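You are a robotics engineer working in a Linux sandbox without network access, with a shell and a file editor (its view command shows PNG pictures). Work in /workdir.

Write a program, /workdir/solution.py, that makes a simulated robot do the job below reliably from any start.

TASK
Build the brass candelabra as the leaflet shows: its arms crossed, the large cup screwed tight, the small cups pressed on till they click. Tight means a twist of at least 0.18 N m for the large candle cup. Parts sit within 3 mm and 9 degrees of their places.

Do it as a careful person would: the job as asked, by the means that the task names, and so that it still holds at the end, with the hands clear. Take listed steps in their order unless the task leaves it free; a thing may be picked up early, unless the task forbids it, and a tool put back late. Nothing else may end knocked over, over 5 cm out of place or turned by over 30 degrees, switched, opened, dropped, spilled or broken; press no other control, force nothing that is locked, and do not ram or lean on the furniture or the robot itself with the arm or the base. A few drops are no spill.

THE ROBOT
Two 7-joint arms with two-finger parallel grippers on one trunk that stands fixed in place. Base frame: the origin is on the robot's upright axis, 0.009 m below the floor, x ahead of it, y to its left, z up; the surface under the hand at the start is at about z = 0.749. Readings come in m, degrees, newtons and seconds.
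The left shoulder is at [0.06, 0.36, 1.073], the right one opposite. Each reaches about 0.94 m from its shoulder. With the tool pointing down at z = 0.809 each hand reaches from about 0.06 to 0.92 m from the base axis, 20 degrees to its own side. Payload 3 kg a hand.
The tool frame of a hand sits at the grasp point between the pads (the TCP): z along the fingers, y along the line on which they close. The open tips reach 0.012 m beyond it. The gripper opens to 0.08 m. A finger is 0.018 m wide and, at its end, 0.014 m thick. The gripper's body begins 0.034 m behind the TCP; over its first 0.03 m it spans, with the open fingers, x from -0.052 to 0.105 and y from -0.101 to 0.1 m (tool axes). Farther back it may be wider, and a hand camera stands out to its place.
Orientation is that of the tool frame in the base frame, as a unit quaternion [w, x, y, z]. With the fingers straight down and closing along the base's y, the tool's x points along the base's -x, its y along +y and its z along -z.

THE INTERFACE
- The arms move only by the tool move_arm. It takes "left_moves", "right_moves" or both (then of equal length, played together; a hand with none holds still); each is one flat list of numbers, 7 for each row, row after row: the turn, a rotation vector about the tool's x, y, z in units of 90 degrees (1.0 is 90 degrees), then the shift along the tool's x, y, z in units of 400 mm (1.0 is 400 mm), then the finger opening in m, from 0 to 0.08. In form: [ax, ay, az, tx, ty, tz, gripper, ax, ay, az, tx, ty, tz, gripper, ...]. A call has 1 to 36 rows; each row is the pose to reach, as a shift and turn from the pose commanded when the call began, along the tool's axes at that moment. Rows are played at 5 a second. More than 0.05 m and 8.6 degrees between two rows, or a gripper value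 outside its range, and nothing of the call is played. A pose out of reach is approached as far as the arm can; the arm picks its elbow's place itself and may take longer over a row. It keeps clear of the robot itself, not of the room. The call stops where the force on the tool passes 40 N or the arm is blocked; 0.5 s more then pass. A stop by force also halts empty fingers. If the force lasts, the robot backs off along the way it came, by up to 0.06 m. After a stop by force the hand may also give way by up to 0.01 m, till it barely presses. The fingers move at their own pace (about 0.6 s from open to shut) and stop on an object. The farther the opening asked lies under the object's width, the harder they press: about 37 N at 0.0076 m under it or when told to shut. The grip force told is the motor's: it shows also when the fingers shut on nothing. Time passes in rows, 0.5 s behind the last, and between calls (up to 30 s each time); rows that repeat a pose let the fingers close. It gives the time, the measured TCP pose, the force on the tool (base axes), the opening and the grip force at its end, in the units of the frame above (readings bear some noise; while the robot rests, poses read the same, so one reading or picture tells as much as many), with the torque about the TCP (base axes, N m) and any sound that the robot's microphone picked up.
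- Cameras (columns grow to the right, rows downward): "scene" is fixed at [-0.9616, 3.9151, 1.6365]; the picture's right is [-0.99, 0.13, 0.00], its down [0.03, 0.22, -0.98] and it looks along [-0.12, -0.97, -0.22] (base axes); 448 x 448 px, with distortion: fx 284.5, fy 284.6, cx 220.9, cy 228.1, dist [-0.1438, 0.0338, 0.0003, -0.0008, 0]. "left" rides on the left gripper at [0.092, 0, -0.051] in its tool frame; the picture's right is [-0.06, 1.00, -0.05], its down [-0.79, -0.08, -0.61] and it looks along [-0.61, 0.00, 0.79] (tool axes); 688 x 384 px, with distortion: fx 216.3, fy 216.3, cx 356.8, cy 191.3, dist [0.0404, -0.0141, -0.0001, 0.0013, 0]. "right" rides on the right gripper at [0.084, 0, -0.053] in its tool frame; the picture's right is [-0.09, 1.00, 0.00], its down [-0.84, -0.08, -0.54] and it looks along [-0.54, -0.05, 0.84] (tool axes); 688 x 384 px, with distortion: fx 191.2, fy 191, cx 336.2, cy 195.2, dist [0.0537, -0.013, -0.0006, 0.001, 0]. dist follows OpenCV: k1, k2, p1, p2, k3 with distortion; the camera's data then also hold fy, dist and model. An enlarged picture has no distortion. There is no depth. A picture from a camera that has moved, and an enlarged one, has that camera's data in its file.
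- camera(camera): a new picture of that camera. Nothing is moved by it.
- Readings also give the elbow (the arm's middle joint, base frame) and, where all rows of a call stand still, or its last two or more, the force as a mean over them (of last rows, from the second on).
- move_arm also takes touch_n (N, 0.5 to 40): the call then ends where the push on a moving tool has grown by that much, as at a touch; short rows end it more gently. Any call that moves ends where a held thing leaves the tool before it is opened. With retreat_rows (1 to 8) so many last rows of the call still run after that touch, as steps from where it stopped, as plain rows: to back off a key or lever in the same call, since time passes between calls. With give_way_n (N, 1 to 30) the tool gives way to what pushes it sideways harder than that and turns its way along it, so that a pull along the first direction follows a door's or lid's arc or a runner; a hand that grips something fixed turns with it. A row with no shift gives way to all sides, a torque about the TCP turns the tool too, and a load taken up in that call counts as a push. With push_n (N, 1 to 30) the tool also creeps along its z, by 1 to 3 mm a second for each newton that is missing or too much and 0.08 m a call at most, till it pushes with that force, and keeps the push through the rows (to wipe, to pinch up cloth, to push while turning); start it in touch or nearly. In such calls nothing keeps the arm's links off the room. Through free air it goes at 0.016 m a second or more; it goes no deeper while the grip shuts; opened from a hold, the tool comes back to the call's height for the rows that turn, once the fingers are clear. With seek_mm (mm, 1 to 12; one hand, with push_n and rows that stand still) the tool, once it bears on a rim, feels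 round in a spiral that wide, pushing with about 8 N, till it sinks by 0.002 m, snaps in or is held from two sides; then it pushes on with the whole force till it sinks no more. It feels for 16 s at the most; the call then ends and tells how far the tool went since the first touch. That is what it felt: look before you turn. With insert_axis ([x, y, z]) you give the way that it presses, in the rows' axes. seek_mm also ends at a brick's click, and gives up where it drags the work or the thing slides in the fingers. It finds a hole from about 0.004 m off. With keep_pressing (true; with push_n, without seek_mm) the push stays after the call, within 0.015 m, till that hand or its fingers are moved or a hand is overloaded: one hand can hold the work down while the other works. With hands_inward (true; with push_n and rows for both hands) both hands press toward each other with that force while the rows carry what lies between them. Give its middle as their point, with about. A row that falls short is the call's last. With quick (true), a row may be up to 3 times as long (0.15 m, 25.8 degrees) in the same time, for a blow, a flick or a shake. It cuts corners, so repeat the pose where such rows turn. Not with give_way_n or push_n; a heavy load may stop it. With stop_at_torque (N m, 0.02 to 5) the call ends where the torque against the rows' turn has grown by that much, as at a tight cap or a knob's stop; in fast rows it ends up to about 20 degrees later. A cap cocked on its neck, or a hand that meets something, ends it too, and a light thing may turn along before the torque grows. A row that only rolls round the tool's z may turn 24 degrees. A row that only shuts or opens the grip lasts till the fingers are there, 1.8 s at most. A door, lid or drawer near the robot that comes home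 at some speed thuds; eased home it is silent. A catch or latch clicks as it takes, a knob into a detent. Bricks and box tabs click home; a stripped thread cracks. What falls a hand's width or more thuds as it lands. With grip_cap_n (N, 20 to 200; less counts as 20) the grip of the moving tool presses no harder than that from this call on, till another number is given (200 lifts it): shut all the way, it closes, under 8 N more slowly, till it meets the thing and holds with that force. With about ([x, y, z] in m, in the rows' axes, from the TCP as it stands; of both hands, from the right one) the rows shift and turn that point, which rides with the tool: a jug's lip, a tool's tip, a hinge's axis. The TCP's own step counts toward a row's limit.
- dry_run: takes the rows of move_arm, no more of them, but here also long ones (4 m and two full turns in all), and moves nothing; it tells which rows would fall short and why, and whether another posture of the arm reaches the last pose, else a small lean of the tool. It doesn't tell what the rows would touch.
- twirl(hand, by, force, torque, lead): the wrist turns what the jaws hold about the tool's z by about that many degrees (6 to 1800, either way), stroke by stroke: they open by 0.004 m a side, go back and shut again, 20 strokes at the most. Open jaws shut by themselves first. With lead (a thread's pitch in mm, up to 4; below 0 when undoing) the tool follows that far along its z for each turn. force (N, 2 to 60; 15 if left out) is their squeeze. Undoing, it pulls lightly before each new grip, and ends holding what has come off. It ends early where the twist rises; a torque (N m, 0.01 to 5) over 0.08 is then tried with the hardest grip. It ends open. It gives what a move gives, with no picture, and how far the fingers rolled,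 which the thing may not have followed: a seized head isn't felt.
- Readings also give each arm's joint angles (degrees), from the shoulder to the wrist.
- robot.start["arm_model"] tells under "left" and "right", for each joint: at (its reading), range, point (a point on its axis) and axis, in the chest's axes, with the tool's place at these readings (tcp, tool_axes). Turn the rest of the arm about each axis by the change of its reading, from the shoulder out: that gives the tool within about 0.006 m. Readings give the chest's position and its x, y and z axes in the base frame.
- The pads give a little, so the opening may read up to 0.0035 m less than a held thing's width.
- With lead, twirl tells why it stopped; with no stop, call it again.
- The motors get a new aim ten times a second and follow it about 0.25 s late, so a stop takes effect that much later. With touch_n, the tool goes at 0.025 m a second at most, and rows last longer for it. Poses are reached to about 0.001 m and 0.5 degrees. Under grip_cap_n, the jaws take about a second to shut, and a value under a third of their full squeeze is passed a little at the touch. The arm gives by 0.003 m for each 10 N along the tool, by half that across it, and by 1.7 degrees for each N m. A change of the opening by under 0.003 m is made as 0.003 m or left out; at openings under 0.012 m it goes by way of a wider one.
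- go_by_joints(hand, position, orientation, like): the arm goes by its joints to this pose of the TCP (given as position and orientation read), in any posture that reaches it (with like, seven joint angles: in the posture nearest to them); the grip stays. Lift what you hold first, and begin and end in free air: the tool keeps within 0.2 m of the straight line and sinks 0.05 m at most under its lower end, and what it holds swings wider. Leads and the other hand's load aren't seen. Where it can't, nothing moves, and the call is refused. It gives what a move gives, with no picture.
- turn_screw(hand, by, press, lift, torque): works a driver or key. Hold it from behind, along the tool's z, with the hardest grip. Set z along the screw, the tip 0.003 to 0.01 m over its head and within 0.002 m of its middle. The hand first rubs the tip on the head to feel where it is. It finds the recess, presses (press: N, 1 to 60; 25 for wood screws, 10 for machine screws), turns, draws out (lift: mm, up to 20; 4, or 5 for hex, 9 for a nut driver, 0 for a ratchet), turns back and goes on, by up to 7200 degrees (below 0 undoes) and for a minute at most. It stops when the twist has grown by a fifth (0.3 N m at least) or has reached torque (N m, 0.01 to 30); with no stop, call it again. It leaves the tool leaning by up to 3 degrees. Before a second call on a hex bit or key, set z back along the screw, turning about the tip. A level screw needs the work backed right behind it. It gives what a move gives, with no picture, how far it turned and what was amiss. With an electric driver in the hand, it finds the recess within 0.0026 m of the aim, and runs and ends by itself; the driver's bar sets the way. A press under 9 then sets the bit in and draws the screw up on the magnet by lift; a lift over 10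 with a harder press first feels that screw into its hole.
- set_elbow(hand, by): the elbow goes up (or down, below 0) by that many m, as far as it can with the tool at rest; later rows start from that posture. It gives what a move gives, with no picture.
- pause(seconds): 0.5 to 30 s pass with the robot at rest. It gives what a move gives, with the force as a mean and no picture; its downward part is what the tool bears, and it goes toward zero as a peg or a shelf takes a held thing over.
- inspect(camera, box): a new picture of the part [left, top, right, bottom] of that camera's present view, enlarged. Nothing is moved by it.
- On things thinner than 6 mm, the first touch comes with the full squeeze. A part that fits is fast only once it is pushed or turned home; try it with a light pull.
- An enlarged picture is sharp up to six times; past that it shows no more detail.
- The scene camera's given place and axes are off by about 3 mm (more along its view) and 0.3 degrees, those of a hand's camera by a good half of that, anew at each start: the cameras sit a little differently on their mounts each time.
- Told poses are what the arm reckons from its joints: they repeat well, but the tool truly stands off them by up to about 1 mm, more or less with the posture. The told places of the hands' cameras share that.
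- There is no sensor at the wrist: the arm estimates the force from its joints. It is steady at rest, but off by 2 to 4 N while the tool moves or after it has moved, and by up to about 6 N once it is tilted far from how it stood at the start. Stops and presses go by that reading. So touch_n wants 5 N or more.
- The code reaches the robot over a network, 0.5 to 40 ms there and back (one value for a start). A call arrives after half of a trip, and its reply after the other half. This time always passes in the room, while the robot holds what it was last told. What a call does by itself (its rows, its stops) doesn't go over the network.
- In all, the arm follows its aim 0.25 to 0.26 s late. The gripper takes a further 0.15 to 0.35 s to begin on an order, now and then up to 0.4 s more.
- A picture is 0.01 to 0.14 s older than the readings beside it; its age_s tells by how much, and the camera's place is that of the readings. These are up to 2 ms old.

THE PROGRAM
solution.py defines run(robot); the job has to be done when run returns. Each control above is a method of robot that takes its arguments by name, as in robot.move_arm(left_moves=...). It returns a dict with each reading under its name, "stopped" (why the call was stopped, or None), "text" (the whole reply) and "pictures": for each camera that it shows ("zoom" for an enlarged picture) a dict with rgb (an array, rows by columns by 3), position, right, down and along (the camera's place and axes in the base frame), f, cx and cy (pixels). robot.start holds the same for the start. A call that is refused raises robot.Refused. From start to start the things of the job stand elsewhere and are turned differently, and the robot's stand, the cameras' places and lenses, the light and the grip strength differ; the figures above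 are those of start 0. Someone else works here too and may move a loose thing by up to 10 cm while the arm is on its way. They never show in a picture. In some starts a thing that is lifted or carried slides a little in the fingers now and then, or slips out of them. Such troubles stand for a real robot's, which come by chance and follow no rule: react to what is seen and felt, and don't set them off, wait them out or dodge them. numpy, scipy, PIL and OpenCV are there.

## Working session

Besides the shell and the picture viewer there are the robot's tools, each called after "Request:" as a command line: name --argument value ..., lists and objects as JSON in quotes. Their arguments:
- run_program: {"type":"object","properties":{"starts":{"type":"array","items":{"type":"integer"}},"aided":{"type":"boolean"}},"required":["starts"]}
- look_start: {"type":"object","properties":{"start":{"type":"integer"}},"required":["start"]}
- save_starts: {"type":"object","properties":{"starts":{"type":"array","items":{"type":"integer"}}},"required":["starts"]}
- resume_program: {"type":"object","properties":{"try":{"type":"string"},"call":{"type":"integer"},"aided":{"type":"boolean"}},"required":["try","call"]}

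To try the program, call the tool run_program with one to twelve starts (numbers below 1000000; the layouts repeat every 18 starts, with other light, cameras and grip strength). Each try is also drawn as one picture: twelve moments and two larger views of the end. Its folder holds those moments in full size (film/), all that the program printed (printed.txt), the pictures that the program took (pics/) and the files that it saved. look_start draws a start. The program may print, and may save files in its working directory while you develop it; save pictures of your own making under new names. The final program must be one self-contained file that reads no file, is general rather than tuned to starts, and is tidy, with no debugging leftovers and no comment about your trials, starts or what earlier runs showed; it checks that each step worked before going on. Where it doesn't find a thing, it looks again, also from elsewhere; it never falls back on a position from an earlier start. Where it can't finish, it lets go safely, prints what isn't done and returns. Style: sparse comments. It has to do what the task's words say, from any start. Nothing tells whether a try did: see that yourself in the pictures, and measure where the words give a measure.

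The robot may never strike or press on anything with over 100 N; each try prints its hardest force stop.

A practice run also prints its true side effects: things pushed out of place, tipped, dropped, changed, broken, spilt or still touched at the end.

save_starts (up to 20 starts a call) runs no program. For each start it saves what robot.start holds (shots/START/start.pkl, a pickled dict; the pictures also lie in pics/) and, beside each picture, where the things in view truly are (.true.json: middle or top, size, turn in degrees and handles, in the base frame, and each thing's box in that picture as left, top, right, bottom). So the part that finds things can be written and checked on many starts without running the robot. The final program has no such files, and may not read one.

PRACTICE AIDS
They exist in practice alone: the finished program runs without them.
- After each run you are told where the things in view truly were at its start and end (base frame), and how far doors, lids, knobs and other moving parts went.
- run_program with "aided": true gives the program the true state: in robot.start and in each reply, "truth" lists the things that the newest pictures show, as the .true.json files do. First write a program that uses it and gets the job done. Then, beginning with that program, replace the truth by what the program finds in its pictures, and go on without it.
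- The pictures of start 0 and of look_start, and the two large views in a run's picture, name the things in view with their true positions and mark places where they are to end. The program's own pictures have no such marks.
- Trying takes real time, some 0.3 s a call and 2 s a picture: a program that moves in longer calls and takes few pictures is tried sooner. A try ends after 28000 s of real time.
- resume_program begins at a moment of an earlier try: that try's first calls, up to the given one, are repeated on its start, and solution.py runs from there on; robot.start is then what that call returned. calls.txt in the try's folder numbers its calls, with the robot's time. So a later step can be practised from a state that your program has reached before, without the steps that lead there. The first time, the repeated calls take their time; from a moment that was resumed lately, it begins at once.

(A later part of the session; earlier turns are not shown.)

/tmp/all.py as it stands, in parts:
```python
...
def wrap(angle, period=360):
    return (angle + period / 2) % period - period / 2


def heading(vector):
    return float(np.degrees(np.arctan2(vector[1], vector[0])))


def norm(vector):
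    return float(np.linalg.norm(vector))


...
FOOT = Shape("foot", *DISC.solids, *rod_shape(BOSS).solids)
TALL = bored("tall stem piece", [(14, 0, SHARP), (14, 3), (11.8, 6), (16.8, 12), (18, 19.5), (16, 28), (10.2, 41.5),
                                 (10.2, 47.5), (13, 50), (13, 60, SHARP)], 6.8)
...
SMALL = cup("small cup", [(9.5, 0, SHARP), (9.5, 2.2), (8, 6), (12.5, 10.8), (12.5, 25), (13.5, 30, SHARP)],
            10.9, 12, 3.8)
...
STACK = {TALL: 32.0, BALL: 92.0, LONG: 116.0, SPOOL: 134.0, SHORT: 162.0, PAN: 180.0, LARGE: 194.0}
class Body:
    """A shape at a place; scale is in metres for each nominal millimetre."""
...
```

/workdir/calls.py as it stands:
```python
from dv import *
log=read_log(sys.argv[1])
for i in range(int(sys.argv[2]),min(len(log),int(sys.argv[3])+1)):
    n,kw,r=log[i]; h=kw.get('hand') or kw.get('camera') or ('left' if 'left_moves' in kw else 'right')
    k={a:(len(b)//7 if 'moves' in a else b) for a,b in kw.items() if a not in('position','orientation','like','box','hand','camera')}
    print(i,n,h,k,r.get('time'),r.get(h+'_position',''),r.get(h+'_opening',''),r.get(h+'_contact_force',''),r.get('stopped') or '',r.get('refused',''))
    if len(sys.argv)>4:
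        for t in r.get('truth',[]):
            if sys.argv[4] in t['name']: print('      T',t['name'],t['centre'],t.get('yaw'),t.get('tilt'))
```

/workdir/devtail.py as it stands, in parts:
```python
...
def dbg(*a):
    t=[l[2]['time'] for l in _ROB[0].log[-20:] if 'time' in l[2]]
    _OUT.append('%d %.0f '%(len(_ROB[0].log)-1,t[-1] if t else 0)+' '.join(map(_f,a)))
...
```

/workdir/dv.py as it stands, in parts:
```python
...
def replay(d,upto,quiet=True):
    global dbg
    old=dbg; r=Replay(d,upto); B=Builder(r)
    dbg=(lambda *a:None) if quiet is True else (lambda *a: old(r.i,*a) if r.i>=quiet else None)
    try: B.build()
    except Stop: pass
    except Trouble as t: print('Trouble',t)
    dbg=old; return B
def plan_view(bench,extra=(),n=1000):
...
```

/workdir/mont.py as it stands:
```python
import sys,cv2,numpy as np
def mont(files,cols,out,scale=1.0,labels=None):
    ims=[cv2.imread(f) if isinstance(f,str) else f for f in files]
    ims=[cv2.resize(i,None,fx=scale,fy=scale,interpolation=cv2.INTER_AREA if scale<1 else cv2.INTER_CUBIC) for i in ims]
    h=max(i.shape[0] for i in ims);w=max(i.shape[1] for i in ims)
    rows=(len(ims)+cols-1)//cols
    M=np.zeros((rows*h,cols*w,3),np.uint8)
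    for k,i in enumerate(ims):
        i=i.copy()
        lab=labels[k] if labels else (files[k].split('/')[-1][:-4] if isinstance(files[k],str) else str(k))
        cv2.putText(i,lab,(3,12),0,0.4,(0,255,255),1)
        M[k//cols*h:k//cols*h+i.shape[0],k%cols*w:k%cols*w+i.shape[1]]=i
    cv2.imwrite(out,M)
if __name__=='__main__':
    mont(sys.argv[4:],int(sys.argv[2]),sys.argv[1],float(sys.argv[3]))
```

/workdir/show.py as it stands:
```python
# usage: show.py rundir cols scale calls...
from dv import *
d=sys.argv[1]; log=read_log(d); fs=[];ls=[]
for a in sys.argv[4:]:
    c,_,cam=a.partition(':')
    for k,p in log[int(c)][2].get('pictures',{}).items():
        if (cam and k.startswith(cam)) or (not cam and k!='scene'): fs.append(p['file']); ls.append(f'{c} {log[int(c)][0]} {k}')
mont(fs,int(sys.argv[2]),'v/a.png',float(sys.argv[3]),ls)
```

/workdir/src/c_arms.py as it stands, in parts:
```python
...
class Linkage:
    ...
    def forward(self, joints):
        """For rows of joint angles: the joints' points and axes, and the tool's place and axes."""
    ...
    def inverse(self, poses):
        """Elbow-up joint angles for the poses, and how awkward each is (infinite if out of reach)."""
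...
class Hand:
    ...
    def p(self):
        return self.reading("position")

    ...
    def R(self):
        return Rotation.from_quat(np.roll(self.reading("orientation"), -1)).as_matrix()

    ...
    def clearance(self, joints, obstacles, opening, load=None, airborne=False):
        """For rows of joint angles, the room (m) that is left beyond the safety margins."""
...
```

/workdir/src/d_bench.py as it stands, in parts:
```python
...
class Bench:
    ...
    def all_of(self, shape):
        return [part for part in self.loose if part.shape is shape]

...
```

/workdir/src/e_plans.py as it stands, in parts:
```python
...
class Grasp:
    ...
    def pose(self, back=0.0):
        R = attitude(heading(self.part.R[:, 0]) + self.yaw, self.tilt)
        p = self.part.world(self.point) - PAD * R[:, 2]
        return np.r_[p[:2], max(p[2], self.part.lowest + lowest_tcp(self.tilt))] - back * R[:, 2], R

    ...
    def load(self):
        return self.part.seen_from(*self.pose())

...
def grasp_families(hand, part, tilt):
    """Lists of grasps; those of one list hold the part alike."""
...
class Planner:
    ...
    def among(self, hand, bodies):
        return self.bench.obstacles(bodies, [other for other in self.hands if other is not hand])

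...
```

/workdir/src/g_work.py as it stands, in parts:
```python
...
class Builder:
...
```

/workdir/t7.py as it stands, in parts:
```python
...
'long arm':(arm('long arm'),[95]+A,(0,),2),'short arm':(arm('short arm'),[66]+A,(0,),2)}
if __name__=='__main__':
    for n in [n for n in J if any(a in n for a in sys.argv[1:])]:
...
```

Request:
run_program --starts '[16,10,19,24,18,20,21,22,23]' --aided true

```text
start 16: the program ran to its end; ended at 856 s after 564 calls; force stops 0; side effects: none; picture: runs/023_start16/film.png
truly, at the start (base frame, m): tall stem piece middle [0.668, 0.143, 0.773], turned -124.0 degrees; copper-banded stem ball middle [0.5, -0.054, 0.756], turned 12.0 degrees; long candelabra arm middle [0.471, 0.315, 0.761], turned 134.0 degrees; short stem spool middle [0.448, 0.036, 0.758], turned -38.0 degrees; short candelabra arm middle [0.527, -0.193, 0.761], turned -75.0 degrees; drip pan middle [0.7, 0.277, 0.751], turned 56.0 degrees; small candle cup middle [0.581, 0.277, 0.759], turned -85.0 degrees; small candle cup middle [0.428, 0.163, 0.759], turned -126.0 degrees; small candle cup middle [0.439, -0.072, 0.759], turned -160.0 degrees; small candle cup middle [0.576, -0.035, 0.759], turned -71.0 degrees; candelabra leaflet middle [0.757, -0.183, 0.883], turned -92.0 degrees; candelabra foot middle [0.561, 0.096, 0.841], turned -127.0 degrees
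truly, at the end (base frame, m): tall stem piece middle [0.561, 0.097, 0.803], turned 139.0 degrees; copper-banded stem ball middle [0.561, 0.096, 0.842], turned 36.0 degrees; long candelabra arm middle [0.561, 0.096, 0.87], turned 53.0 degrees; short stem spool middle [0.56, 0.096, 0.884], turned 0.0 degrees; short candelabra arm middle [0.56, 0.096, 0.913], turned -37.0 degrees; small candle cup middle [0.615, 0.167, 0.894], turned -170.0 degrees; small candle cup middle [0.507, 0.025, 0.894], turned 87.0 degrees; small candle cup middle [0.61, 0.058, 0.937], turned -92.0 degrees
['226 278 TROUBLE the short arm slipped out of the fingers', '456 710 TROUBLE the small cup slipped out of the fingers']

start 10: the program ran to its end; ended at 1128 s after 641 calls; force stops 0; side effects: none; picture: runs/023_start10/film.png
truly, at the start (base frame, m): tall stem piece middle [0.706, 0.478, 0.778], turned 57.0 degrees; copper-banded stem ball middle [0.41, 0.319, 0.759], turned -131.0 degrees; long candelabra arm middle [0.503, -0.127, 0.765], turned -99.0 degrees; short stem spool middle [0.411, -0.177, 0.761], turned 179.0 degrees; short candelabra arm middle [0.564, 0.485, 0.765], turned -46.0 degrees; drip pan middle [0.682, 0.312, 0.754], turned 24.0 degrees; large candle cup middle [0.383, 0.0, 0.762], turned 33.0 degrees; small candle cup middle [0.422, 0.17, 0.759], turned 99.0 degrees; small candle cup middle [0.67, -0.247, 0.759], turned 10.0 degrees; small candle cup middle [0.311, 0.449, 0.759], turned 20.0 degrees; small candle cup middle [0.369, -0.087, 0.759], turned -99.0 degrees; candelabra leaflet middle [0.834, -0.157, 0.88], turned -90.0 degrees; candelabra foot middle [0.577, 0.146, 0.855], turned -123.0 degrees
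truly, at the end (base frame, m): tall stem piece middle [0.576, 0.145, 0.812], turned 76.0 degrees; copper-banded stem ball middle [0.577, 0.146, 0.856], turned -164.0 degrees; long candelabra arm middle [0.577, 0.146, 0.887], turned -121.0 degrees; short candelabra arm middle [0.577, 0.146, 0.935], turned -34.0 degrees; small candle cup middle [0.525, 0.06, 0.914], turned 13.0 degrees; small candle cup middle [0.629, 0.232, 0.914], turned -96.0 degrees
['479 832 TROUBLE the small cup slipped out of the fingers']

start 19: the program ran to its end; ended at 1223 s after 691 calls; force stops 1, the hardest at 40 N; side effects: none; picture: runs/023_start19/film.png
truly, at the start (base frame, m): tall stem piece middle [0.372, 0.004, 0.779], turned -30.0 degrees; copper-banded stem ball middle [0.485, 0.152, 0.76], turned 23.0 degrees; long candelabra arm middle [0.465, 0.269, 0.766], turned 14.0 degrees; short candelabra arm middle [0.486, -0.403, 0.766], turned 176.0 degrees; drip pan middle [0.356, 0.099, 0.755], turned -42.0 degrees; large candle cup middle [0.618, 0.12, 0.763], turned 151.0 degrees; small candle cup middle [0.421, -0.195, 0.761], turned -176.0 degrees; small candle cup middle [0.429, -0.276, 0.761], turned -89.0 degrees; small candle cup middle [0.501, -0.213, 0.761], turned 138.0 degrees; small candle cup middle [0.427, -0.09, 0.761], turned 57.0 degrees; candelabra leaflet middle [0.769, -0.274, 0.876], turned -95.0 degrees; candelabra foot middle [0.565, 0.013, 0.854], turned -125.0 degrees
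truly, at the end (base frame, m): tall stem piece middle [0.565, 0.015, 0.811], turned -72.0 degrees; copper-banded stem ball middle [0.566, 0.015, 0.855], turned -72.0 degrees; long candelabra arm middle [0.566, 0.014, 0.885], turned 54.0 degrees; short stem spool middle [0.566, 0.014, 0.9], turned 119.0 degrees; short candelabra arm middle [0.566, 0.015, 0.932], turned -36.0 degrees; drip pan middle [0.566, 0.014, 0.94], turned -33.0 degrees; small candle cup middle [0.621, -0.025, 0.958], turned -95.0 degrees; small candle cup middle [0.509, -0.065, 0.911], turned -94.0 degrees
[]

start 24: the program ran to its end; ended at 138 s after 93 calls; force stops 0; side effects: none; picture: runs/023_start24/film.png
truly, at the start (base frame, m): tall stem piece middle [0.878, 0.005, 0.76], turned 42.0 degrees; copper-banded stem ball middle [0.659, -0.165, 0.742], turned 45.0 degrees; long candelabra arm middle [0.678, -0.28, 0.748], turned -113.0 degrees; short stem spool middle [0.478, -0.273, 0.744], turned 128.0 degrees; short candelabra arm middle [0.774, 0.367, 0.748], turned 27.0 degrees; drip pan middle [0.852, 0.14, 0.738], turned 173.0 degrees; large candle cup middle [0.718, 0.209, 0.745], turned -84.0 degrees; small candle cup middle [0.556, 0.168, 0.745], turned 105.0 degrees; small candle cup middle [0.592, 0.216, 0.745], turned -84.0 degrees; small candle cup middle [0.489, -0.119, 0.745], turned -95.0 degrees; small candle cup middle [0.536, -0.135, 0.745], turned -147.0 degrees; candelabra leaflet middle [0.866, -0.267, 0.86], turned -83.0 degrees; candelabra foot middle [0.635, 0.067, 0.83], turned -99.0 degrees
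truly, at the end (base frame, m): tall stem piece middle [0.878, 0.005, 0.76], turned 42.0 degrees; copper-banded stem ball middle [0.659, -0.165, 0.742], turned 45.0 degrees; long candelabra arm middle [0.678, -0.28, 0.748], turned -113.0 degrees; short stem spool middle [0.478, -0.273, 0.744], turned 128.0 degrees; short candelabra arm middle [0.774, 0.367, 0.748], turned 27.0 degrees; drip pan middle [0.852, 0.14, 0.738], turned 173.0 degrees; large candle cup middle [0.718, 0.209, 0.745], turned -84.0 degrees; small candle cup middle [0.556, 0.168, 0.745], turned 105.0 degrees; small candle cup middle [0.592, 0.216, 0.745], turned -84.0 degrees; small candle cup middle [0.489, -0.119, 0.745], turned -95.0 degrees; small candle cup middle [0.536, -0.135, 0.745], turned -147.0 degrees
Stopped, as no arm can get at the tall stem piece. Not done: fit the tall stem piece, fit the stem ball, fit the long arm, fit the stem spool, fit the short arm, fit the drip pan, fit the large cup, fit the small cup, fit the small cup, fit the small cup, fit the small cup.
['90 104 TROUBLE no arm can get at the tall stem piece', '90 104 TROUBLE no arm can get at the tall stem piece', '90 104 TROUBLE no arm can get at the tall stem piece', '90 104 TROUBLE no arm can get at the tall stem piece', '90 104 TROUBLE no arm can get at the tall stem piece', '90 104 TROUBLE no arm can get at the tall stem piece', '90 104 TROUBLE no arm can get at the tall stem piece', '90 104 TROUBLE no arm can get at the tall stem piece']

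start 18: the program ran to its end; ended at 1046 s after 621 calls; force stops 0; side effects: none; picture: runs/023_start18/film.png
truly, at the start (base frame, m): tall stem piece middle [0.795, 0.15, 0.781], turned -1.0 degrees; copper-banded stem ball middle [0.494, -0.164, 0.762], turned 162.0 degrees; long candelabra arm middle [0.736, -0.415, 0.768], turned 101.0 degrees; short stem spool middle [0.548, -0.29, 0.764], turned -101.0 degrees; short candelabra arm middle [0.746, 0.342, 0.768], turned -109.0 degrees; drip pan middle [0.55, 0.057, 0.757], turned -128.0 degrees; large candle cup middle [0.63, -0.119, 0.765], turned -10.0 degrees; small candle cup middle [0.484, 0.09, 0.762], turned -128.0 degrees; small candle cup middle [0.715, -0.226, 0.762], turned 44.0 degrees; small candle cup middle [0.505, -0.025, 0.762], turned -104.0 degrees; small candle cup middle [0.807, 0.093, 0.762], turned 118.0 degrees; candelabra foot middle [0.66, -0.011, 0.857], turned -87.0 degrees
truly, at the end (base frame, m): tall stem piece middle [0.663, -0.011, 0.814], turned -129.0 degrees; copper-banded stem ball middle [0.662, -0.01, 0.858], turned -160.0 degrees; long candelabra arm middle [0.663, -0.011, 0.889], turned 100.0 degrees; short stem spool middle [0.663, -0.01, 0.904], turned -79.0 degrees; short candelabra arm middle [0.663, -0.011, 0.937], turned 7.0 degrees; drip pan middle [0.663, -0.011, 0.945], turned -93.0 degrees; large candle cup middle [0.663, -0.011, 0.973], turned -130.0 degrees; small candle cup middle [0.731, -0.003, 0.964], turned -131.0 degrees; small candle cup middle [0.594, -0.019, 0.964], turned -126.0 degrees; small candle cup middle [0.646, 0.087, 0.916], turned -70.0 degrees; small candle cup middle [0.68, -0.109, 0.916], turned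 -127.0 degrees
['554 930 TROUBLE go_by_joints was refused: it found no way there; nothing moved']

start 20: the program ran to its end; ended at 1234 s after 727 calls; force stops 0; side effects: none; picture: runs/023_start20/film.png
truly, at the start (base frame, m): tall stem piece middle [0.597, 0.115, 0.769], turned -110.0 degrees; copper-banded stem ball middle [0.498, 0.038, 0.751], turned 111.0 degrees; long candelabra arm middle [0.577, 0.322, 0.757], turned -81.0 degrees; short stem spool middle [0.73, 0.273, 0.753], turned -110.0 degrees; short candelabra arm middle [0.662, -0.099, 0.756], turned -89.0 degrees; drip pan middle [0.819, 0.178, 0.746], turned -90.0 degrees; large candle cup middle [0.553, -0.239, 0.753], turned 121.0 degrees; small candle cup middle [0.643, -0.225, 0.751], turned -117.0 degrees; small candle cup middle [0.466, 0.145, 0.751], turned 40.0 degrees; small candle cup middle [0.719, 0.17, 0.751], turned -49.0 degrees; small candle cup middle [0.466, -0.075, 0.751], turned 26.0 degrees; candelabra leaflet middle [0.871, -0.235, 0.863], turned -108.0 degrees; candelabra foot middle [0.694, 0.068, 0.84], turned -106.0 degrees
truly, at the end (base frame, m): tall stem piece middle [0.581, 0.151, 0.8], turned -118.0 degrees; copper-banded stem ball middle [0.581, 0.151, 0.841], turned 19.0 degrees; long candelabra arm middle [0.581, 0.151, 0.87], turned -107.0 degrees; small candle cup middle [0.554, 0.062, 0.895], turned -143.0 degrees
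['238 302 TROUBLE the short arm is no longer where it was', '564 952 TROUBLE the small cup is no longer where it was']

start 21: the program ran to its end; ended at 720 s after 666 calls; force stops 0; side effects: none; picture: runs/023_start21/film.png
truly, at the start (base frame, m): tall stem piece middle [0.577, 0.439, 0.779], turned -152.0 degrees; copper-banded stem ball middle [0.601, -0.056, 0.761], turned 121.0 degrees; long candelabra arm middle [0.656, 0.362, 0.767], turned -165.0 degrees; short stem spool middle [0.594, 0.071, 0.763], turned 130.0 degrees; short candelabra arm middle [0.648, -0.193, 0.767], turned 92.0 degrees; drip pan middle [0.807, 0.275, 0.756], turned -96.0 degrees; large candle cup middle [0.525, 0.109, 0.764], turned -82.0 degrees; small candle cup middle [0.647, 0.525, 0.764], turned -107.0 degrees; small candle cup middle [0.71, 0.304, 0.764], turned -64.0 degrees; small candle cup middle [0.57, -0.108, 0.764], turned 76.0 degrees; small candle cup middle [0.724, -0.142, 0.764], turned 143.0 degrees; candelabra foot middle [0.714, 0.157, 0.853], turned -68.0 degrees
truly, at the end (base frame, m): tall stem piece middle [0.714, 0.156, 0.812], turned 114.0 degrees; copper-banded stem ball middle [0.503, 0.088, 0.767], turned 40.0 degrees; long candelabra arm middle [0.656, 0.362, 0.767], turned -165.0 degrees; short stem spool middle [0.58, 0.042, 0.763], turned -153.0 degrees; short candelabra arm middle [0.648, -0.193, 0.767], turned 92.0 degrees; drip pan middle [0.807, 0.275, 0.756], turned -96.0 degrees; large candle cup middle [0.473, 0.113, 0.764], turned -106.0 degrees; small candle cup middle [0.71, 0.304, 0.764], turned -64.0 degrees; small candle cup middle [0.57, -0.108, 0.764], turned 76.0 degrees; small candle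 cup middle [0.724, -0.142, 0.764], turned 143.0 degrees
Stopped, as the stem ball is not as it seemed. Not done: fit the stem ball, fit the long arm, fit the stem spool, fit the short arm, fit the drip pan, fit the large cup, fit the small cup, fit the small cup, fit the small cup, fit the small cup.
['135 163 TROUBLE the stem ball slipped out of the fingers', '176 205 TROUBLE the stem ball is not as it seemed', '201 233 TROUBLE the stem ball is not as it seemed', '268 306 TROUBLE the right arm does not reach there', '293 335 TROUBLE the stem ball is not as it seemed', '361 396 TROUBLE the left arm does not reach there', '385 419 TROUBLE the stem ball is not as it seemed', '422 455 TROUBLE the stem ball is not as it seemed']

start 22: the program ran to its end; ended at 968 s after 595 calls; force stops 0; side effects: none; picture: runs/023_start22/film.png
truly, at the start (base frame, m): tall stem piece middle [0.573, -0.065, 0.764], turned -75.0 degrees; copper-banded stem ball middle [0.509, -0.038, 0.746], turned -162.0 degrees; long candelabra arm middle [0.593, -0.315, 0.751], turned 106.0 degrees; short stem spool middle [0.551, 0.072, 0.748], turned 116.0 degrees; short candelabra arm middle [0.593, 0.264, 0.751], turned 125.0 degrees; large candle cup middle [0.577, -0.164, 0.748], turned -23.0 degrees; small candle cup middle [0.65, -0.075, 0.746], turned 109.0 degrees; small candle cup middle [0.501, -0.304, 0.746], turned 121.0 degrees; small candle cup middle [0.43, -0.035, 0.746], turned -56.0 degrees; small candle cup middle [0.644, -0.149, 0.746], turned -8.0 degrees; candelabra foot middle [0.648, 0.054, 0.838], turned -63.0 degrees; candelabra leaflet middle [0.863, -0.226, 0.859], turned -105.0 degrees
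truly, at the end (base frame, m): tall stem piece middle [0.648, 0.054, 0.796], turned -56.0 degrees; copper-banded stem ball middle [0.648, 0.054, 0.839], turned -161.0 degrees; long candelabra arm middle [0.648, 0.054, 0.868], turned 116.0 degrees; drip pan middle [0.648, 0.054, 0.922], turned -96.0 degrees; large candle cup middle [0.648, 0.054, 0.95], turned -124.0 degrees; small candle cup middle [0.589, 0.023, 0.941], turned -109.0 degrees; small candle cup middle [0.708, 0.084, 0.941], turned -73.0 degrees; small candle cup middle [0.691, -0.032, 0.894], turned -79.0 degrees; small candle cup middle [0.606, 0.14, 0.894], turned 178.0 degrees
['123 162 TROUBLE the tall stem piece slipped out of the fingers']

start 23: the program ran to its end; ended at 1062 s after 655 calls; force stops 0; side effects: none; picture: runs/023_start23/film.png
truly, at the start (base frame, m): tall stem piece middle [0.482, -0.005, 0.773], turned -48.0 degrees; copper-banded stem ball middle [0.616, -0.402, 0.756], turned 91.0 degrees; long candelabra arm middle [0.508, 0.33, 0.762], turned 119.0 degrees; short stem spool middle [0.555, -0.073, 0.758], turned 51.0 degrees; short candelabra arm middle [0.483, -0.176, 0.762], turned 1.0 degrees; drip pan middle [0.829, 0.101, 0.752], turned -170.0 degrees; large candle cup middle [0.678, -0.174, 0.759], turned -107.0 degrees; small candle cup middle [0.76, 0.133, 0.757], turned -157.0 degrees; small candle cup middle [0.666, 0.184, 0.757], turned -14.0 degrees; small candle cup middle [0.507, 0.173, 0.757], turned 45.0 degrees; small candle cup middle [0.655, -0.039, 0.757], turned 19.0 degrees; candelabra foot middle [0.668, 0.081, 0.84], turned -139.0 degrees
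truly, at the end (base frame, m): tall stem piece middle [0.669, 0.081, 0.802], turned -71.0 degrees; copper-banded stem ball middle [0.669, 0.081, 0.841], turned -170.0 degrees; long candelabra arm middle [0.669, 0.082, 0.869], turned 128.0 degrees; short stem spool middle [0.669, 0.082, 0.882], turned 59.0 degrees; small candle cup middle [0.615, 0.151, 0.892], turned -109.0 degrees; small candle cup middle [0.724, 0.013, 0.892], turned -92.0 degrees
[]
```

```bash
cd /workdir && cp -r src bak/src_023 && python stats.py 023 | cut -c1-210; cat > ev.py <<'E'
import sys,pickle,glob,re
for d in [g for a in sys.argv[1:] for g in sorted(glob.glob(f'runs/{a}*'))]:
    log=pickle.load(open(d+'/log.pkl','rb')); out=[]
    for i,(n,kw,r) in enumerate(log):
        s=str(r.get('stopped') or r.get('refused') or '')
        if s and n!='twirl' and 'left the tool' not in s and not kw.get('touch_n'): out.append((i,n,{k:v for k,v in kw.items() if k in('push_n',)},s[:130]))
    tw=[l.split('twists')[1].split(']')[0] for l in open(d+'/dbg.txt') if 'twists' in l]
    print(d[5:],tw,out)
E
python ev.py 023; cut -c1-150 runs/023_start21/dbg.txt | awk '$1>=120 && $1<=300' | head -70
```

```text
023_start10 | dz +2.3 +0.8 ds -0.6 -0.2 yaw -0.1 -0.7 s 1.06 | min fit 0.63 load 0.67 sight 0.62 seen 0.58 | thr 00100000000 | press 23,23,23,23 | slid [] | ["479 go_by_joints ['stopped (right hand): the held t
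023_start16 | dz +0.4 -0.6 ds +0.0 +0.5 yaw +0.4 +0.8 s 0.94 | min fit 0.64 load 0.70 sight 0.59 seen 0.59 | thr 00000000000 | press 23,19,14 | slid [] | ["226 move_arm ['stopped in row 4 (left hand): the held 
023_start18 | dz +0.6 +0.8 ds -0.1 -0.1 yaw -0.2 -0.6 s 1.05 | min fit 0.67 load 0.62 sight 0.55 seen 0.68 | thr 00000000000 | press 27,19,30,19 | slid [] | ["554 go_by_joints ['it found no way there; nothing m
023_start19 | dz +0.3 +1.2 ds +0.1 +0.1 yaw -0.4 -0.1 s 1.02 | min fit 0.47 load 0.62 sight 0.50 seen 0.64 | thr 00000000010 | press 27,23,23,19 | slid [(386, 1, -6)] | []
023_start20 | dz +2.5 +1.3 ds -0.9 -0.2 yaw +0.1 -0.7 s 0.98 | min fit 0.67 load 0.69 sight 0.65 seen 0.69 | thr 00000000100 | press 23,27,19,23 | slid [] | []
023_start21 | dz +4.5 +1.6 ds -1.3 -0.3 yaw +1.4 -0.8 s 1.01 | min fit 0.74 load 0.81 sight 0.70 seen 0.84 | thr 0 | press  | slid [] | ["135 go_by_joints ['heard: thud', 'stopped (right hand): the "]
023_start22 | dz +1.4 +0.8 ds -0.4 -0.3 yaw +0.7 +1.2 s 1.01 | min fit 0.47 load 0.72 sight 0.60 seen 0.60 | thr 00000000010 | press 19,27,23,23 | slid [] | ["123 move_arm ['stopped in row 4 (right hand): the h
023_start23 | dz +1.3 +0.5 ds -0.7 -0.3 yaw -0.9 +0.8 s 0.93 | min fit 0.61 load 0.60 sight 0.64 seen 0.69 | thr 00000000100 | press 27,19,27,19 | slid [(152, 1, -6), (155, 1, 5), (158, 1, -5)] | []
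023_start24 | dz -1.2 -1.2 ds +0.7 +0.5 yaw -1.7 -0.3 s 0.96 | min fit - load - sight - seen - | thr  | press  | slid [] | []
023_start10 [' [0.24 0.48 0.64 0.79'] []
023_start16 [' [0.24 0.32 0.37 0.26 0.34 0.57'] []
023_start18 [' [0.35 0.19 0.57 0.87'] [(554, 'go_by_joints', {}, 'it found no way there; nothing moved')]
023_start19 [' [0.15 0.34 0.52 0.35'] [(352, 'move_arm', {'push_n': 10}, 'stopped in row 3 (right hand): the force on the tool passed its limit at 40 N (the readings are from after the stop); the commande')]
023_start20 [' [0.22 0.31 0.35 0.47 0.66'] []
023_start21 [] []
023_start22 [' [-0.01 0.14 0.27 0.23 0.12 0.44 0.39 0.70'] []
023_start23 [' [0.34 0.51 0.43'] []
023_start24 [] []
126 148    fit [0.70 0.03 -2.21] 0.7485 -2.213
129 152    fit [0.18 -0.32 0.20] 0.7419 -2.012
131 156    grip 0.0352 0.03606 [0.47 0.28 -0.29]
135 163 TROUBLE the stem ball slipped out of the fingers
142 174   gone ['large cup', 'stem spool']
144 175   see [0.4900 0.1014 0.7671] [('large cup', 88, 0.5), ('small cup', 71, 0.32)]
145 175   see [0.5799 0.0434 0.7671] [('stem spool', 0, 0.75), ('small cup', 76, 0.43)]
149 178   see [0.5042 0.0877 0.7671] [('stem ball', 91, 0.3), ('stem ball', 0, 0.28)]
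150 178   see [0.6482 0.1517 0.7671] []
158 188   see [0.5025 0.0892 0.7671] [('stem ball', 90, 0.41), ('stem ball', 0, 0.36)]
159 188   see [0.5635 0.3303 0.7671] []
160 188   see [0.7920 0.2576 0.7671] []
161 188   see [0.6614 0.1957 0.7671] []
165 191   see [0.5023 0.0883 0.7671] [('stem ball', 88, 0.44), ('small cup', 93, 0.27)]
166 191   see [0.7217 0.3897 0.7671] []
167 191   see [0.7793 0.2814 0.7671] []
168 191   see [0.6057 0.3588 0.7671] []
169 191   see [0.6685 0.2085 0.7671] []
169 191 MOUNT stem ball inf
169 191 shift 3.299
169 191 pick stem ball left [0.5024 0.0902 0.7701] 88 yaw 90 tilt -10
176 205    fit [-1.29 -0.52 -2.84] 0.3514 -2.212
176 205 TROUBLE the stem ball is not as it seemed
182 214   see [0.5018 0.0887 0.7671] [('stem ball', 86, 0.4), ('stem ball', 0, 0.35)]
183 214   see [0.6561 0.1764 0.7671] []
184 214   see [0.5678 0.3295 0.7671] []
185 214   see [0.7938 0.2508 0.7671] []
189 217   see [0.5023 0.0891 0.7671] [('stem ball', 87, 0.45), ('small cup', 71, 0.29)]
190 217   see [0.7076 0.3888 0.7671] []
191 217   see [0.6699 0.2096 0.7671] []
192 217   see [0.6041 0.3587 0.7671] []
193 217   see [0.7826 0.2935 0.7671] []
193 217 MOUNT stem ball inf
193 217 shift 2.779
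193 217 pick stem ball right [0.5025 0.0904 0.7701] 87 yaw 90 tilt -10
201 233    fit [0.25 -0.84 0.12] 0.3585 0.5725
201 233 TROUBLE the stem ball is not as it seemed
207 241   see [0.5034 0.0882 0.7671] [('stem ball', 97, 0.34), ('stem ball', 0, 0.31)]
211 244   see [0.5042 0.0878 0.7671] [('stem ball', 86, 0.31), ('stem ball', 0, 0.29)]
218 254   see [0.5018 0.0897 0.7671] [('stem ball', 91, 0.39), ('tall stem piece', 180, 0.34)]
219 254   see [0.6570 0.1766 0.7671] []
220 254   see [0.7888 0.2514 0.7671] []
224 258   see [0.5029 0.0884 0.7671] [('stem ball', 98, 0.37), ('small cup', 92, 0.27)]
225 258   see [0.7152 0.3922 0.7671] []
226 258   see [0.7824 0.2846 0.7671] []
227 258   see [0.6701 0.2103 0.7671] []
228 258   see [0.6062 0.3589 0.7671] []
235 268   see [0.5034 0.0882 0.7671] [('stem ball', 90, 0.33), ('large cup', 0, 0.29)]
243 281   see [0.5016 0.0870 0.7671] [('stem ball', 93, 0.2), ('stem ball', 95, 0.19)]
250 289   see [0.5017 0.0868 0.7671] [('stem ball', 92, 0.17), ('stem ball', 92, 0.15)]
254 292   see [0.5023 0.0887 0.7671] [('large cup', 77, 0.21), ('small cup', 93, 0.2)]
261 301   see [0.5052 0.0888 0.7671] [('small cup', 86, 0.29), ('large cup', 83, 0.26)]
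262 301   see [0.6584 -0.2696 0.7671] []
263 301   see [0.6469 0.1463 0.7671] []
268 306   see [0.5036 0.0886 0.7671] [('stem ball', 87, 0.44), ('large cup', 0, 0.4)]
268 306 TROUBLE the right arm does not reach there
272 309   see [0.5041 0.0888 0.7671] [('stem ball', 97, 0.36), ('stem ball', 0, 0.32)]
276 312   see [0.5049 0.0887 0.7671] [('stem ball', 88, 0.31), ('stem ball', 96, 0.27)]
277 312   see [0.6495 0.1597 0.7671] []
284 321   see [0.5020 0.0894 0.7671] [('stem ball', 89, 0.42), ('tall stem piece', 0, 0.35)]
285 321   see [0.6555 0.1777 0.7671] []
286 321   see [0.8003 0.2520 0.7671] []
287 321   see [0.5635 0.3247 0.7671] []
287 321 MOUNT stem ball inf
287 321 shift 4.156
287 321 pick stem ball left [0.5032 0.0881 0.7701] 89 yaw 90 tilt -10
293 335    fit [-1.82 0.99 -2.22] 0.3681 -1.403
293 335 TROUBLE the stem ball is not as it seemed
299 343   see [0.5021 0.0894 0.7671] [('stem ball', 90, 0.41), ('tall stem piece', 0, 0.35)]
300 343   see [0.6537 0.1707 0.7671] []
```

```bash
cd /workdir && python - <<'E'
import pickle
log=pickle.load(open('/workdir/runs/023_start21/log.pkl','rb')); last={}
for i,(n,kw,r) in enumerate(log):
    for t in r.get('truth',[]):
        if any(w in t['name'] for w in('ball','large','spool')):
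            s=(t['centre'],t['yaw'],t['tilt'])
            if s!=last.get(t['name']) and 130<i<300: print(i,t['name'],s)
            last[t['name']]=s
log=pickle.load(open('/workdir/runs/023_start19/log.pkl','rb'))
for i in range(345,358):
    n,kw,r=log[i]; print(i,n,kw.get('push_n'),r.get('right_position'),r.get('right_contact_force'),r.get('right_wrist_torque'),r.get('right_opening'),[(t['centre'],t['yaw'],t['tilt']) for t in r.get('truth',[]) if 'foot' in t['name']])
E
python show.py runs/023_start21 3 0.6 149 158 165 176 201 293
```

```text
132 copper-banded stem ball ([0.601, -0.057, 0.79], 121.0, 0)
133 copper-banded stem ball ([0.576, -0.1, 0.866], 121.0, 0)
134 copper-banded stem ball ([0.633, 0.048, 0.876], -171.0, 25)
135 copper-banded stem ball ([0.507, 0.091, 0.768], 41.0, 116)
135 short stem spool ([0.58, 0.042, 0.763], -153.0, 0)
135 large candle cup ([0.475, 0.111, 0.764], -104.0, 83)
136 copper-banded stem ball ([0.503, 0.088, 0.767], 40.0, 123)
136 large candle cup ([0.473, 0.113, 0.764], -106.0, 89)
345 move_arm None [0.5656, 0.013, 0.9851] [-0.1, -0.2, 1.0] [0.16, -0.03, -0.21] 0.0504 [([0.565, 0.013, 0.854], -125.0, 0)]
346 move_arm None [0.565, 0.0131, 0.9839] [-1.3, -1.0, 0.5] [0.15, -0.01, 0.01] 0.0504 [([0.565, 0.013, 0.854], -125.0, 0)]
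347 twirl None [0.5652, 0.0138, 0.9823] [-1.0, 0.4, -1.2] [0.06, -0.17, -0.05] 0.0451 [([0.565, 0.013, 0.854], -125.0, 0)]
348 move_arm None [0.5652, 0.0138, 0.9822] [-0.6, 0.3, -1.1] [0.04, -0.09, 0.03] 0.0502 [([0.565, 0.013, 0.854], -125.0, 0)]
349 twirl None [0.5651, 0.0135, 0.9803] [-0.5, -0.6, 0.1] [0.21, 0.08, -0.09] 0.0454 [([0.565, 0.013, 0.854], -125.0, 0)]
350 move_arm None [0.5653, 0.0132, 0.9803] [0.3, -0.8, 1.0] [0.22, 0.15, -0.05] 0.0494 [([0.565, 0.013, 0.854], -125.0, 0)]
351 move_arm None [0.5651, 0.0138, 0.9801] [0.4, -1.2, 0.9] [0.22, 0.02, -0.08] 0.0298 [([0.565, 0.013, 0.854], -125.0, 0)]
352 move_arm 10 [0.5645, 0.0165, 0.9796] [0.8, 0.0, 1.7] [0.56, 0.02, 0.15] 0.0299 [([0.566, 0.014, 0.854], -126.0, 0)]
353 move_arm 10 [0.5649, 0.0166, 0.9796] [-2.6, -0.5, 10.4] [0.35, -0.14, 0.34] 0.0299 [([0.566, 0.014, 0.854], -126.0, 0)]
354 move_arm 10 [0.5651, 0.0168, 0.9797] [-0.4, 0.7, 8.9] [0.31, -0.01, 0.52] 0.0299 [([0.566, 0.014, 0.854], -126.0, 0)]
355 move_arm 10 [0.5654, 0.0169, 0.9797] [1.3, 1.6, 9.5] [0.14, 0.12, 0.35] 0.0299 [([0.566, 0.014, 0.854], -126.0, 0)]
356 move_arm None [0.5654, 0.0169, 0.9797] [0.8, -1.1, 1.2] [0.31, 0.22, -0.18] 0.0419 [([0.566, 0.014, 0.854], -126.0, 0)]
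357 move_arm None [0.5651, 0.014, 1.0266] [0.1, -0.5, -0.2] [0.28, 0.08, -0.08] 0.0419 [([0.566, 0.014, 0.854], -126.0, 0)]
```

View /workdir/v/a.png

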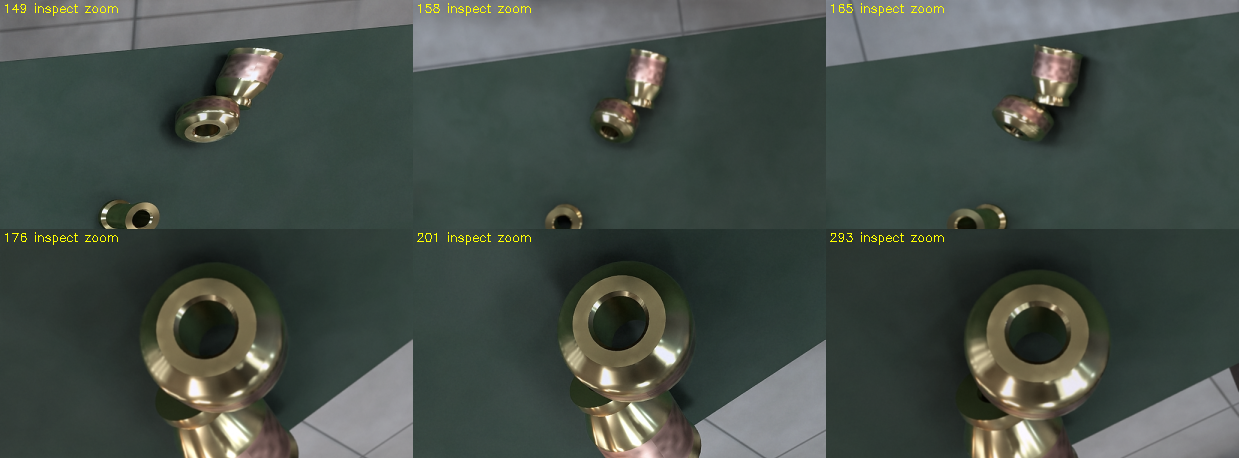

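```bash
cd /workdir && cat > t16.py <<'E'
from dv import *
import os
os.makedirs('benches',exist_ok=True)
def save(d,k):
    n=[int(l.split()[0]) for l in open(d+'/dbg.txt') if ' MOUNT ' in l or ' shift ' in l or 'TROUBLE' in l or 'MOVE' in l][0]
    B=replay(d,n); b=B.bench
    f=lambda p:(p.shape.name,p.p,p.R,p.scale)
    pickle.dump(dict(z=b.z,scale=b.scale,leaflet=b.leaflet,borders=b.borders,mat=b.mat,foot=f(b.foot),loose=[f(p) for p in b.loose]),open(f'benches/{k}.pkl','wb'))
    print(k,len(b.loose),b.borders[:,3].round(3)); return B
if __name__=='__main__':
    from multiprocessing import Pool
    jobs=[(f'runs/023_start{k}',k%18) for k in (16,10,19,24,18,20,21,22,23)]+[(f'runs/017_start{k}',k) for k in (8,11,13,14,17)]
    def go(a): save(*a)
    with Pool(4) as P: P.map(go,jobs)
    B=save('runs/023_start24',6); b=B.bench
    cv2.imwrite('v/a.png',plan_view(b)[100:750,100:1100])
    part=b.all_of(TALL)[0]
    for hand in B.hands:
        for tilt in (0,20,30,45,52,60,70,80):
            for fam in grasp_families(hand,part,tilt):
                j,s=hand.linkage.inverse([g.pose() for g in fam]); ok=s<np.inf
                if ok.any(): print(hand.name,tilt,[(round(wrap(heading(part.R[:,0])+g.yaw)),round(c*1e3)) for g,c in zip(itertools.compress(fam,ok),hand.clearance(j[ok],B.planner.among(hand,[]),0.04))])
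E
nproc; OMP_NUM_THREADS=1 python t16.py; python calls.py runs/023_start18 550 558 | cut -c1-220
```

```text
2
Trouble no arm can get at the tall stem piece
6 11 [ 1.103  0.621 -0.418  0.602]
11 11 [ 1.064  0.587 -0.372  0.641]
16 11 [ 0.992  0.687 -0.303  0.543]
0 11 [ 1.139  0.618 -0.45   0.612]
8 11 [ 0.979  0.726 -0.295  0.493]
14 11 [ 1.043  0.752 -0.354  0.478]
10 11 [ 0.991  0.726 -0.295  0.511]
2 11 [ 1.114  0.687 -0.43   0.537]
5 11 [ 1.094  0.694 -0.404  0.536]
13 11 [ 1.037  0.679 -0.344  0.549]
1 11 [ 0.949  0.581 -0.266  0.642]
3 11 [ 1.142  0.733 -0.45   0.505]
4 11 [ 1.081  0.651 -0.395  0.577]
17 11 [ 0.955  0.753 -0.268  0.473]
Trouble no arm can get at the tall stem piece
6 11 [ 1.103  0.621 -0.418  0.602]
left 45 [(165, -6)]
left 52 [(165, -6)]
left 80 [(135, 11), (-180, -6)]
550 move_arm left {'left_moves': 6, 'touch_n': 8} 917.9 [0.8053, 0.0951, 0.7735] 0.0511 [-1.7, -0.8, 3.2]  
551 move_arm left {'left_moves': 2} 919.4 [0.8057, 0.095, 0.774] 0.031 [-1.7, -1.2, 2.7]  
552 move_arm left {'left_moves': 4} 920.7 [0.8053, 0.0951, 0.8038] 0.031 [-1.9, -0.8, -0.1]  
553 go_by_joints left {} 930.5 [0.87, 0.2082, 1.2103] 0.031 [-0.4, -1.8, 1.8]  
554 go_by_joints left {} None     it found no way there; nothing moved
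555 go_by_joints left {} 934.1 [0.8327, 0.2084, 0.9876] 0.031 [-2.1, -0.8, 0.9]  
556 go_by_joints left {} 937.2 [0.7427, 0.2194, 0.81] 0.031 [-1.8, -0.8, 0.1]  
557 pause right {'seconds': 0.5} 938.2 [0.3301, -0.6199, 1.1801] 0.0382 [0.9, -0.9, -0.5]  
558 inspect left {} None     
```

View /workdir/v/a.png

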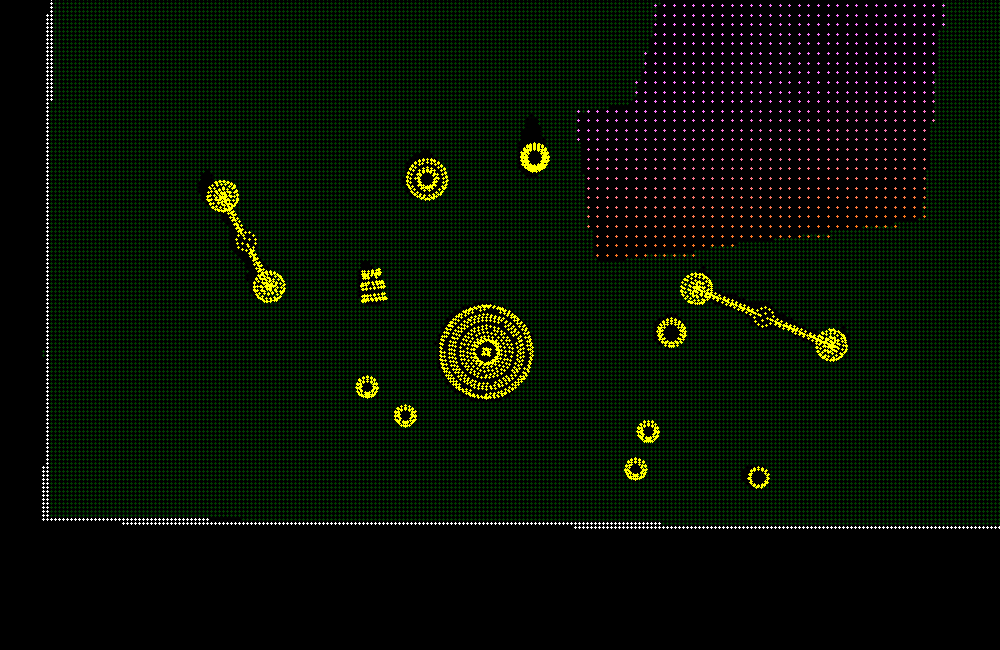

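```bash
cd /workdir && cat >> dv.py <<'E'
SHAPES={s.name:s for s in [FOOT,SMALL,*STACK]}
def load_bench(k,robot=None):
    class R_: start=pickle.load(open(f'/workdir/shots/{k}/start.pkl','rb'))
    B=Builder(robot or R_); d=pickle.load(open(f'/workdir/benches/{k}.pkl','rb')); b=B.bench; f=lambda t:Body(SHAPES[t[0]],*t[1:])
    b.__dict__.update(d); b.foot=f(d['foot']); b.loose=[f(t) for t in d['loose']]; return B
E
cat > t18.py <<'E'
from dv import *
B=load_bench(6); b=B.bench; part=b.all_of(TALL)[0]; h=B.hands[0]; L=h.linkage
print(L.limits, B.hands[1].linkage.limits); print(np.linalg.norm(np.diff(np.r_[L.points,[L.tcp]],axis=0),axis=1))
for tilt in (30,45,60,-35):
    G=[Grasp(h,part,y,tilt) for y in (range(105,215,15) if tilt>0 else range(-75,35,15))]
    j,s=L.inverse([g.pose() for g in G]); _,_,p,R=L.forward(j)
    for g,a,c,q in zip(G,j,s,p): print(tilt,g.yaw,a.round(),c.round(2),round(norm(q-g.pose()[0])*1e3,1))
E
python t18.py
```

```text
[[-164.  -99. -164.    6. -164.  -33. -209.]
 [ 164.   99.  164.  174.  164.  179.  119.]] [[-164.  -99. -164.    6. -164.  -33. -209.]
 [ 164.   99.  164.  174.  164.  179.  119.]]
[0.     0.316  0.0825 0.3928 0.     0.1385 0.1   ]
30 105 [ 19.  85.   0.  38.  32.  59. 100.] inf 143.0
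30 120 [ 21.  80.   0.  38.  28.  45. 120.] inf 38.4
30 135 [  22.   80.    0.   38.   20.   36. -217.] inf 17.9
30 150 [  23.   81.    0.   38.    7.   32. -192.] inf 12.0
30 165 [  24.   80.    0.   39.   -8.   32. -165.] inf 12.6
30 180 [  25.   82.    0.   38.  -20.   38. -140.] inf 48.4
30 195 [  26.   80.    0.   38.  -29.   46. -117.] inf 45.6
30 210 [ 28.  84.   0.  38. -32.  60. -97.] inf 136.4
45 105 [18. 83.  0. 38. 53. 51. 85.] inf 66.6
45 120 [ 21.  86.   0.  38.  49.  37. 103.] inf 87.5
45 135 [ 24.  84.   0.  38.  44.  22. 122.] inf 8.4
45 150 [  25.   82.    0.   43.   22.   10. -206.] inf 0.2
45 165 [  22.   83.    0.   43.  -27.   11. -149.] 0.9 0.2
45 180 [  23.   84.    0.   38.  -45.   23. -120.] inf 17.2
45 195 [  26.   83.    0.   38.  -51.   37. -101.] inf 37.7
45 210 [ 29.  84.   0.  38. -52.  53. -83.] inf 81.2
60 105 [17. 95.  0. 38. 68. 53. 73.] inf 217.4
60 120 [20. 86.  0. 38. 78. 34. 79.] inf 51.9
60 135 [25. 84.  0. 38. 87. 18. 82.] inf 17.5
60 150 [  18.   87.    0.   44.  -33.  -13. -134.] inf 18.1
60 165 [ 18.  88.   0.  38. -82.   3. -96.] inf 69.1
60 180 [ 23.  84.   0.  38. -86.  19. -82.] inf 14.4
60 195 [ 27.  86.   0.  38. -77.  36. -78.] inf 62.9
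60 210 [ 31.  95.   0.  38. -68.  55. -72.] inf 224.9
-35 -75 [ 18.  84.   0.  38.  38.  55. -85.] inf 108.9
-35 -60 [ 21.  77.   0.  42.  36.  39. -65.] inf 25.4
-35 -45 [ 22.  84.   0.  38.  25.  32. -41.] inf 52.9
-35 -30 [ 23.  85.   0.  38.   9.  26. -14.] inf 38.2
-35 -15 [ 24.  85.   0.  38. -11.  27.  17.] inf 41.1
-35 0 [ 24.  83.   0.  38. -27.  33.  44.] inf 33.8
-35 15 [ 26.  78.   0.  40. -37.  41.  67.] inf 26.4
-35 30 [ 29.  84.   0.  38. -39.  57.  87.] inf 121.9
```

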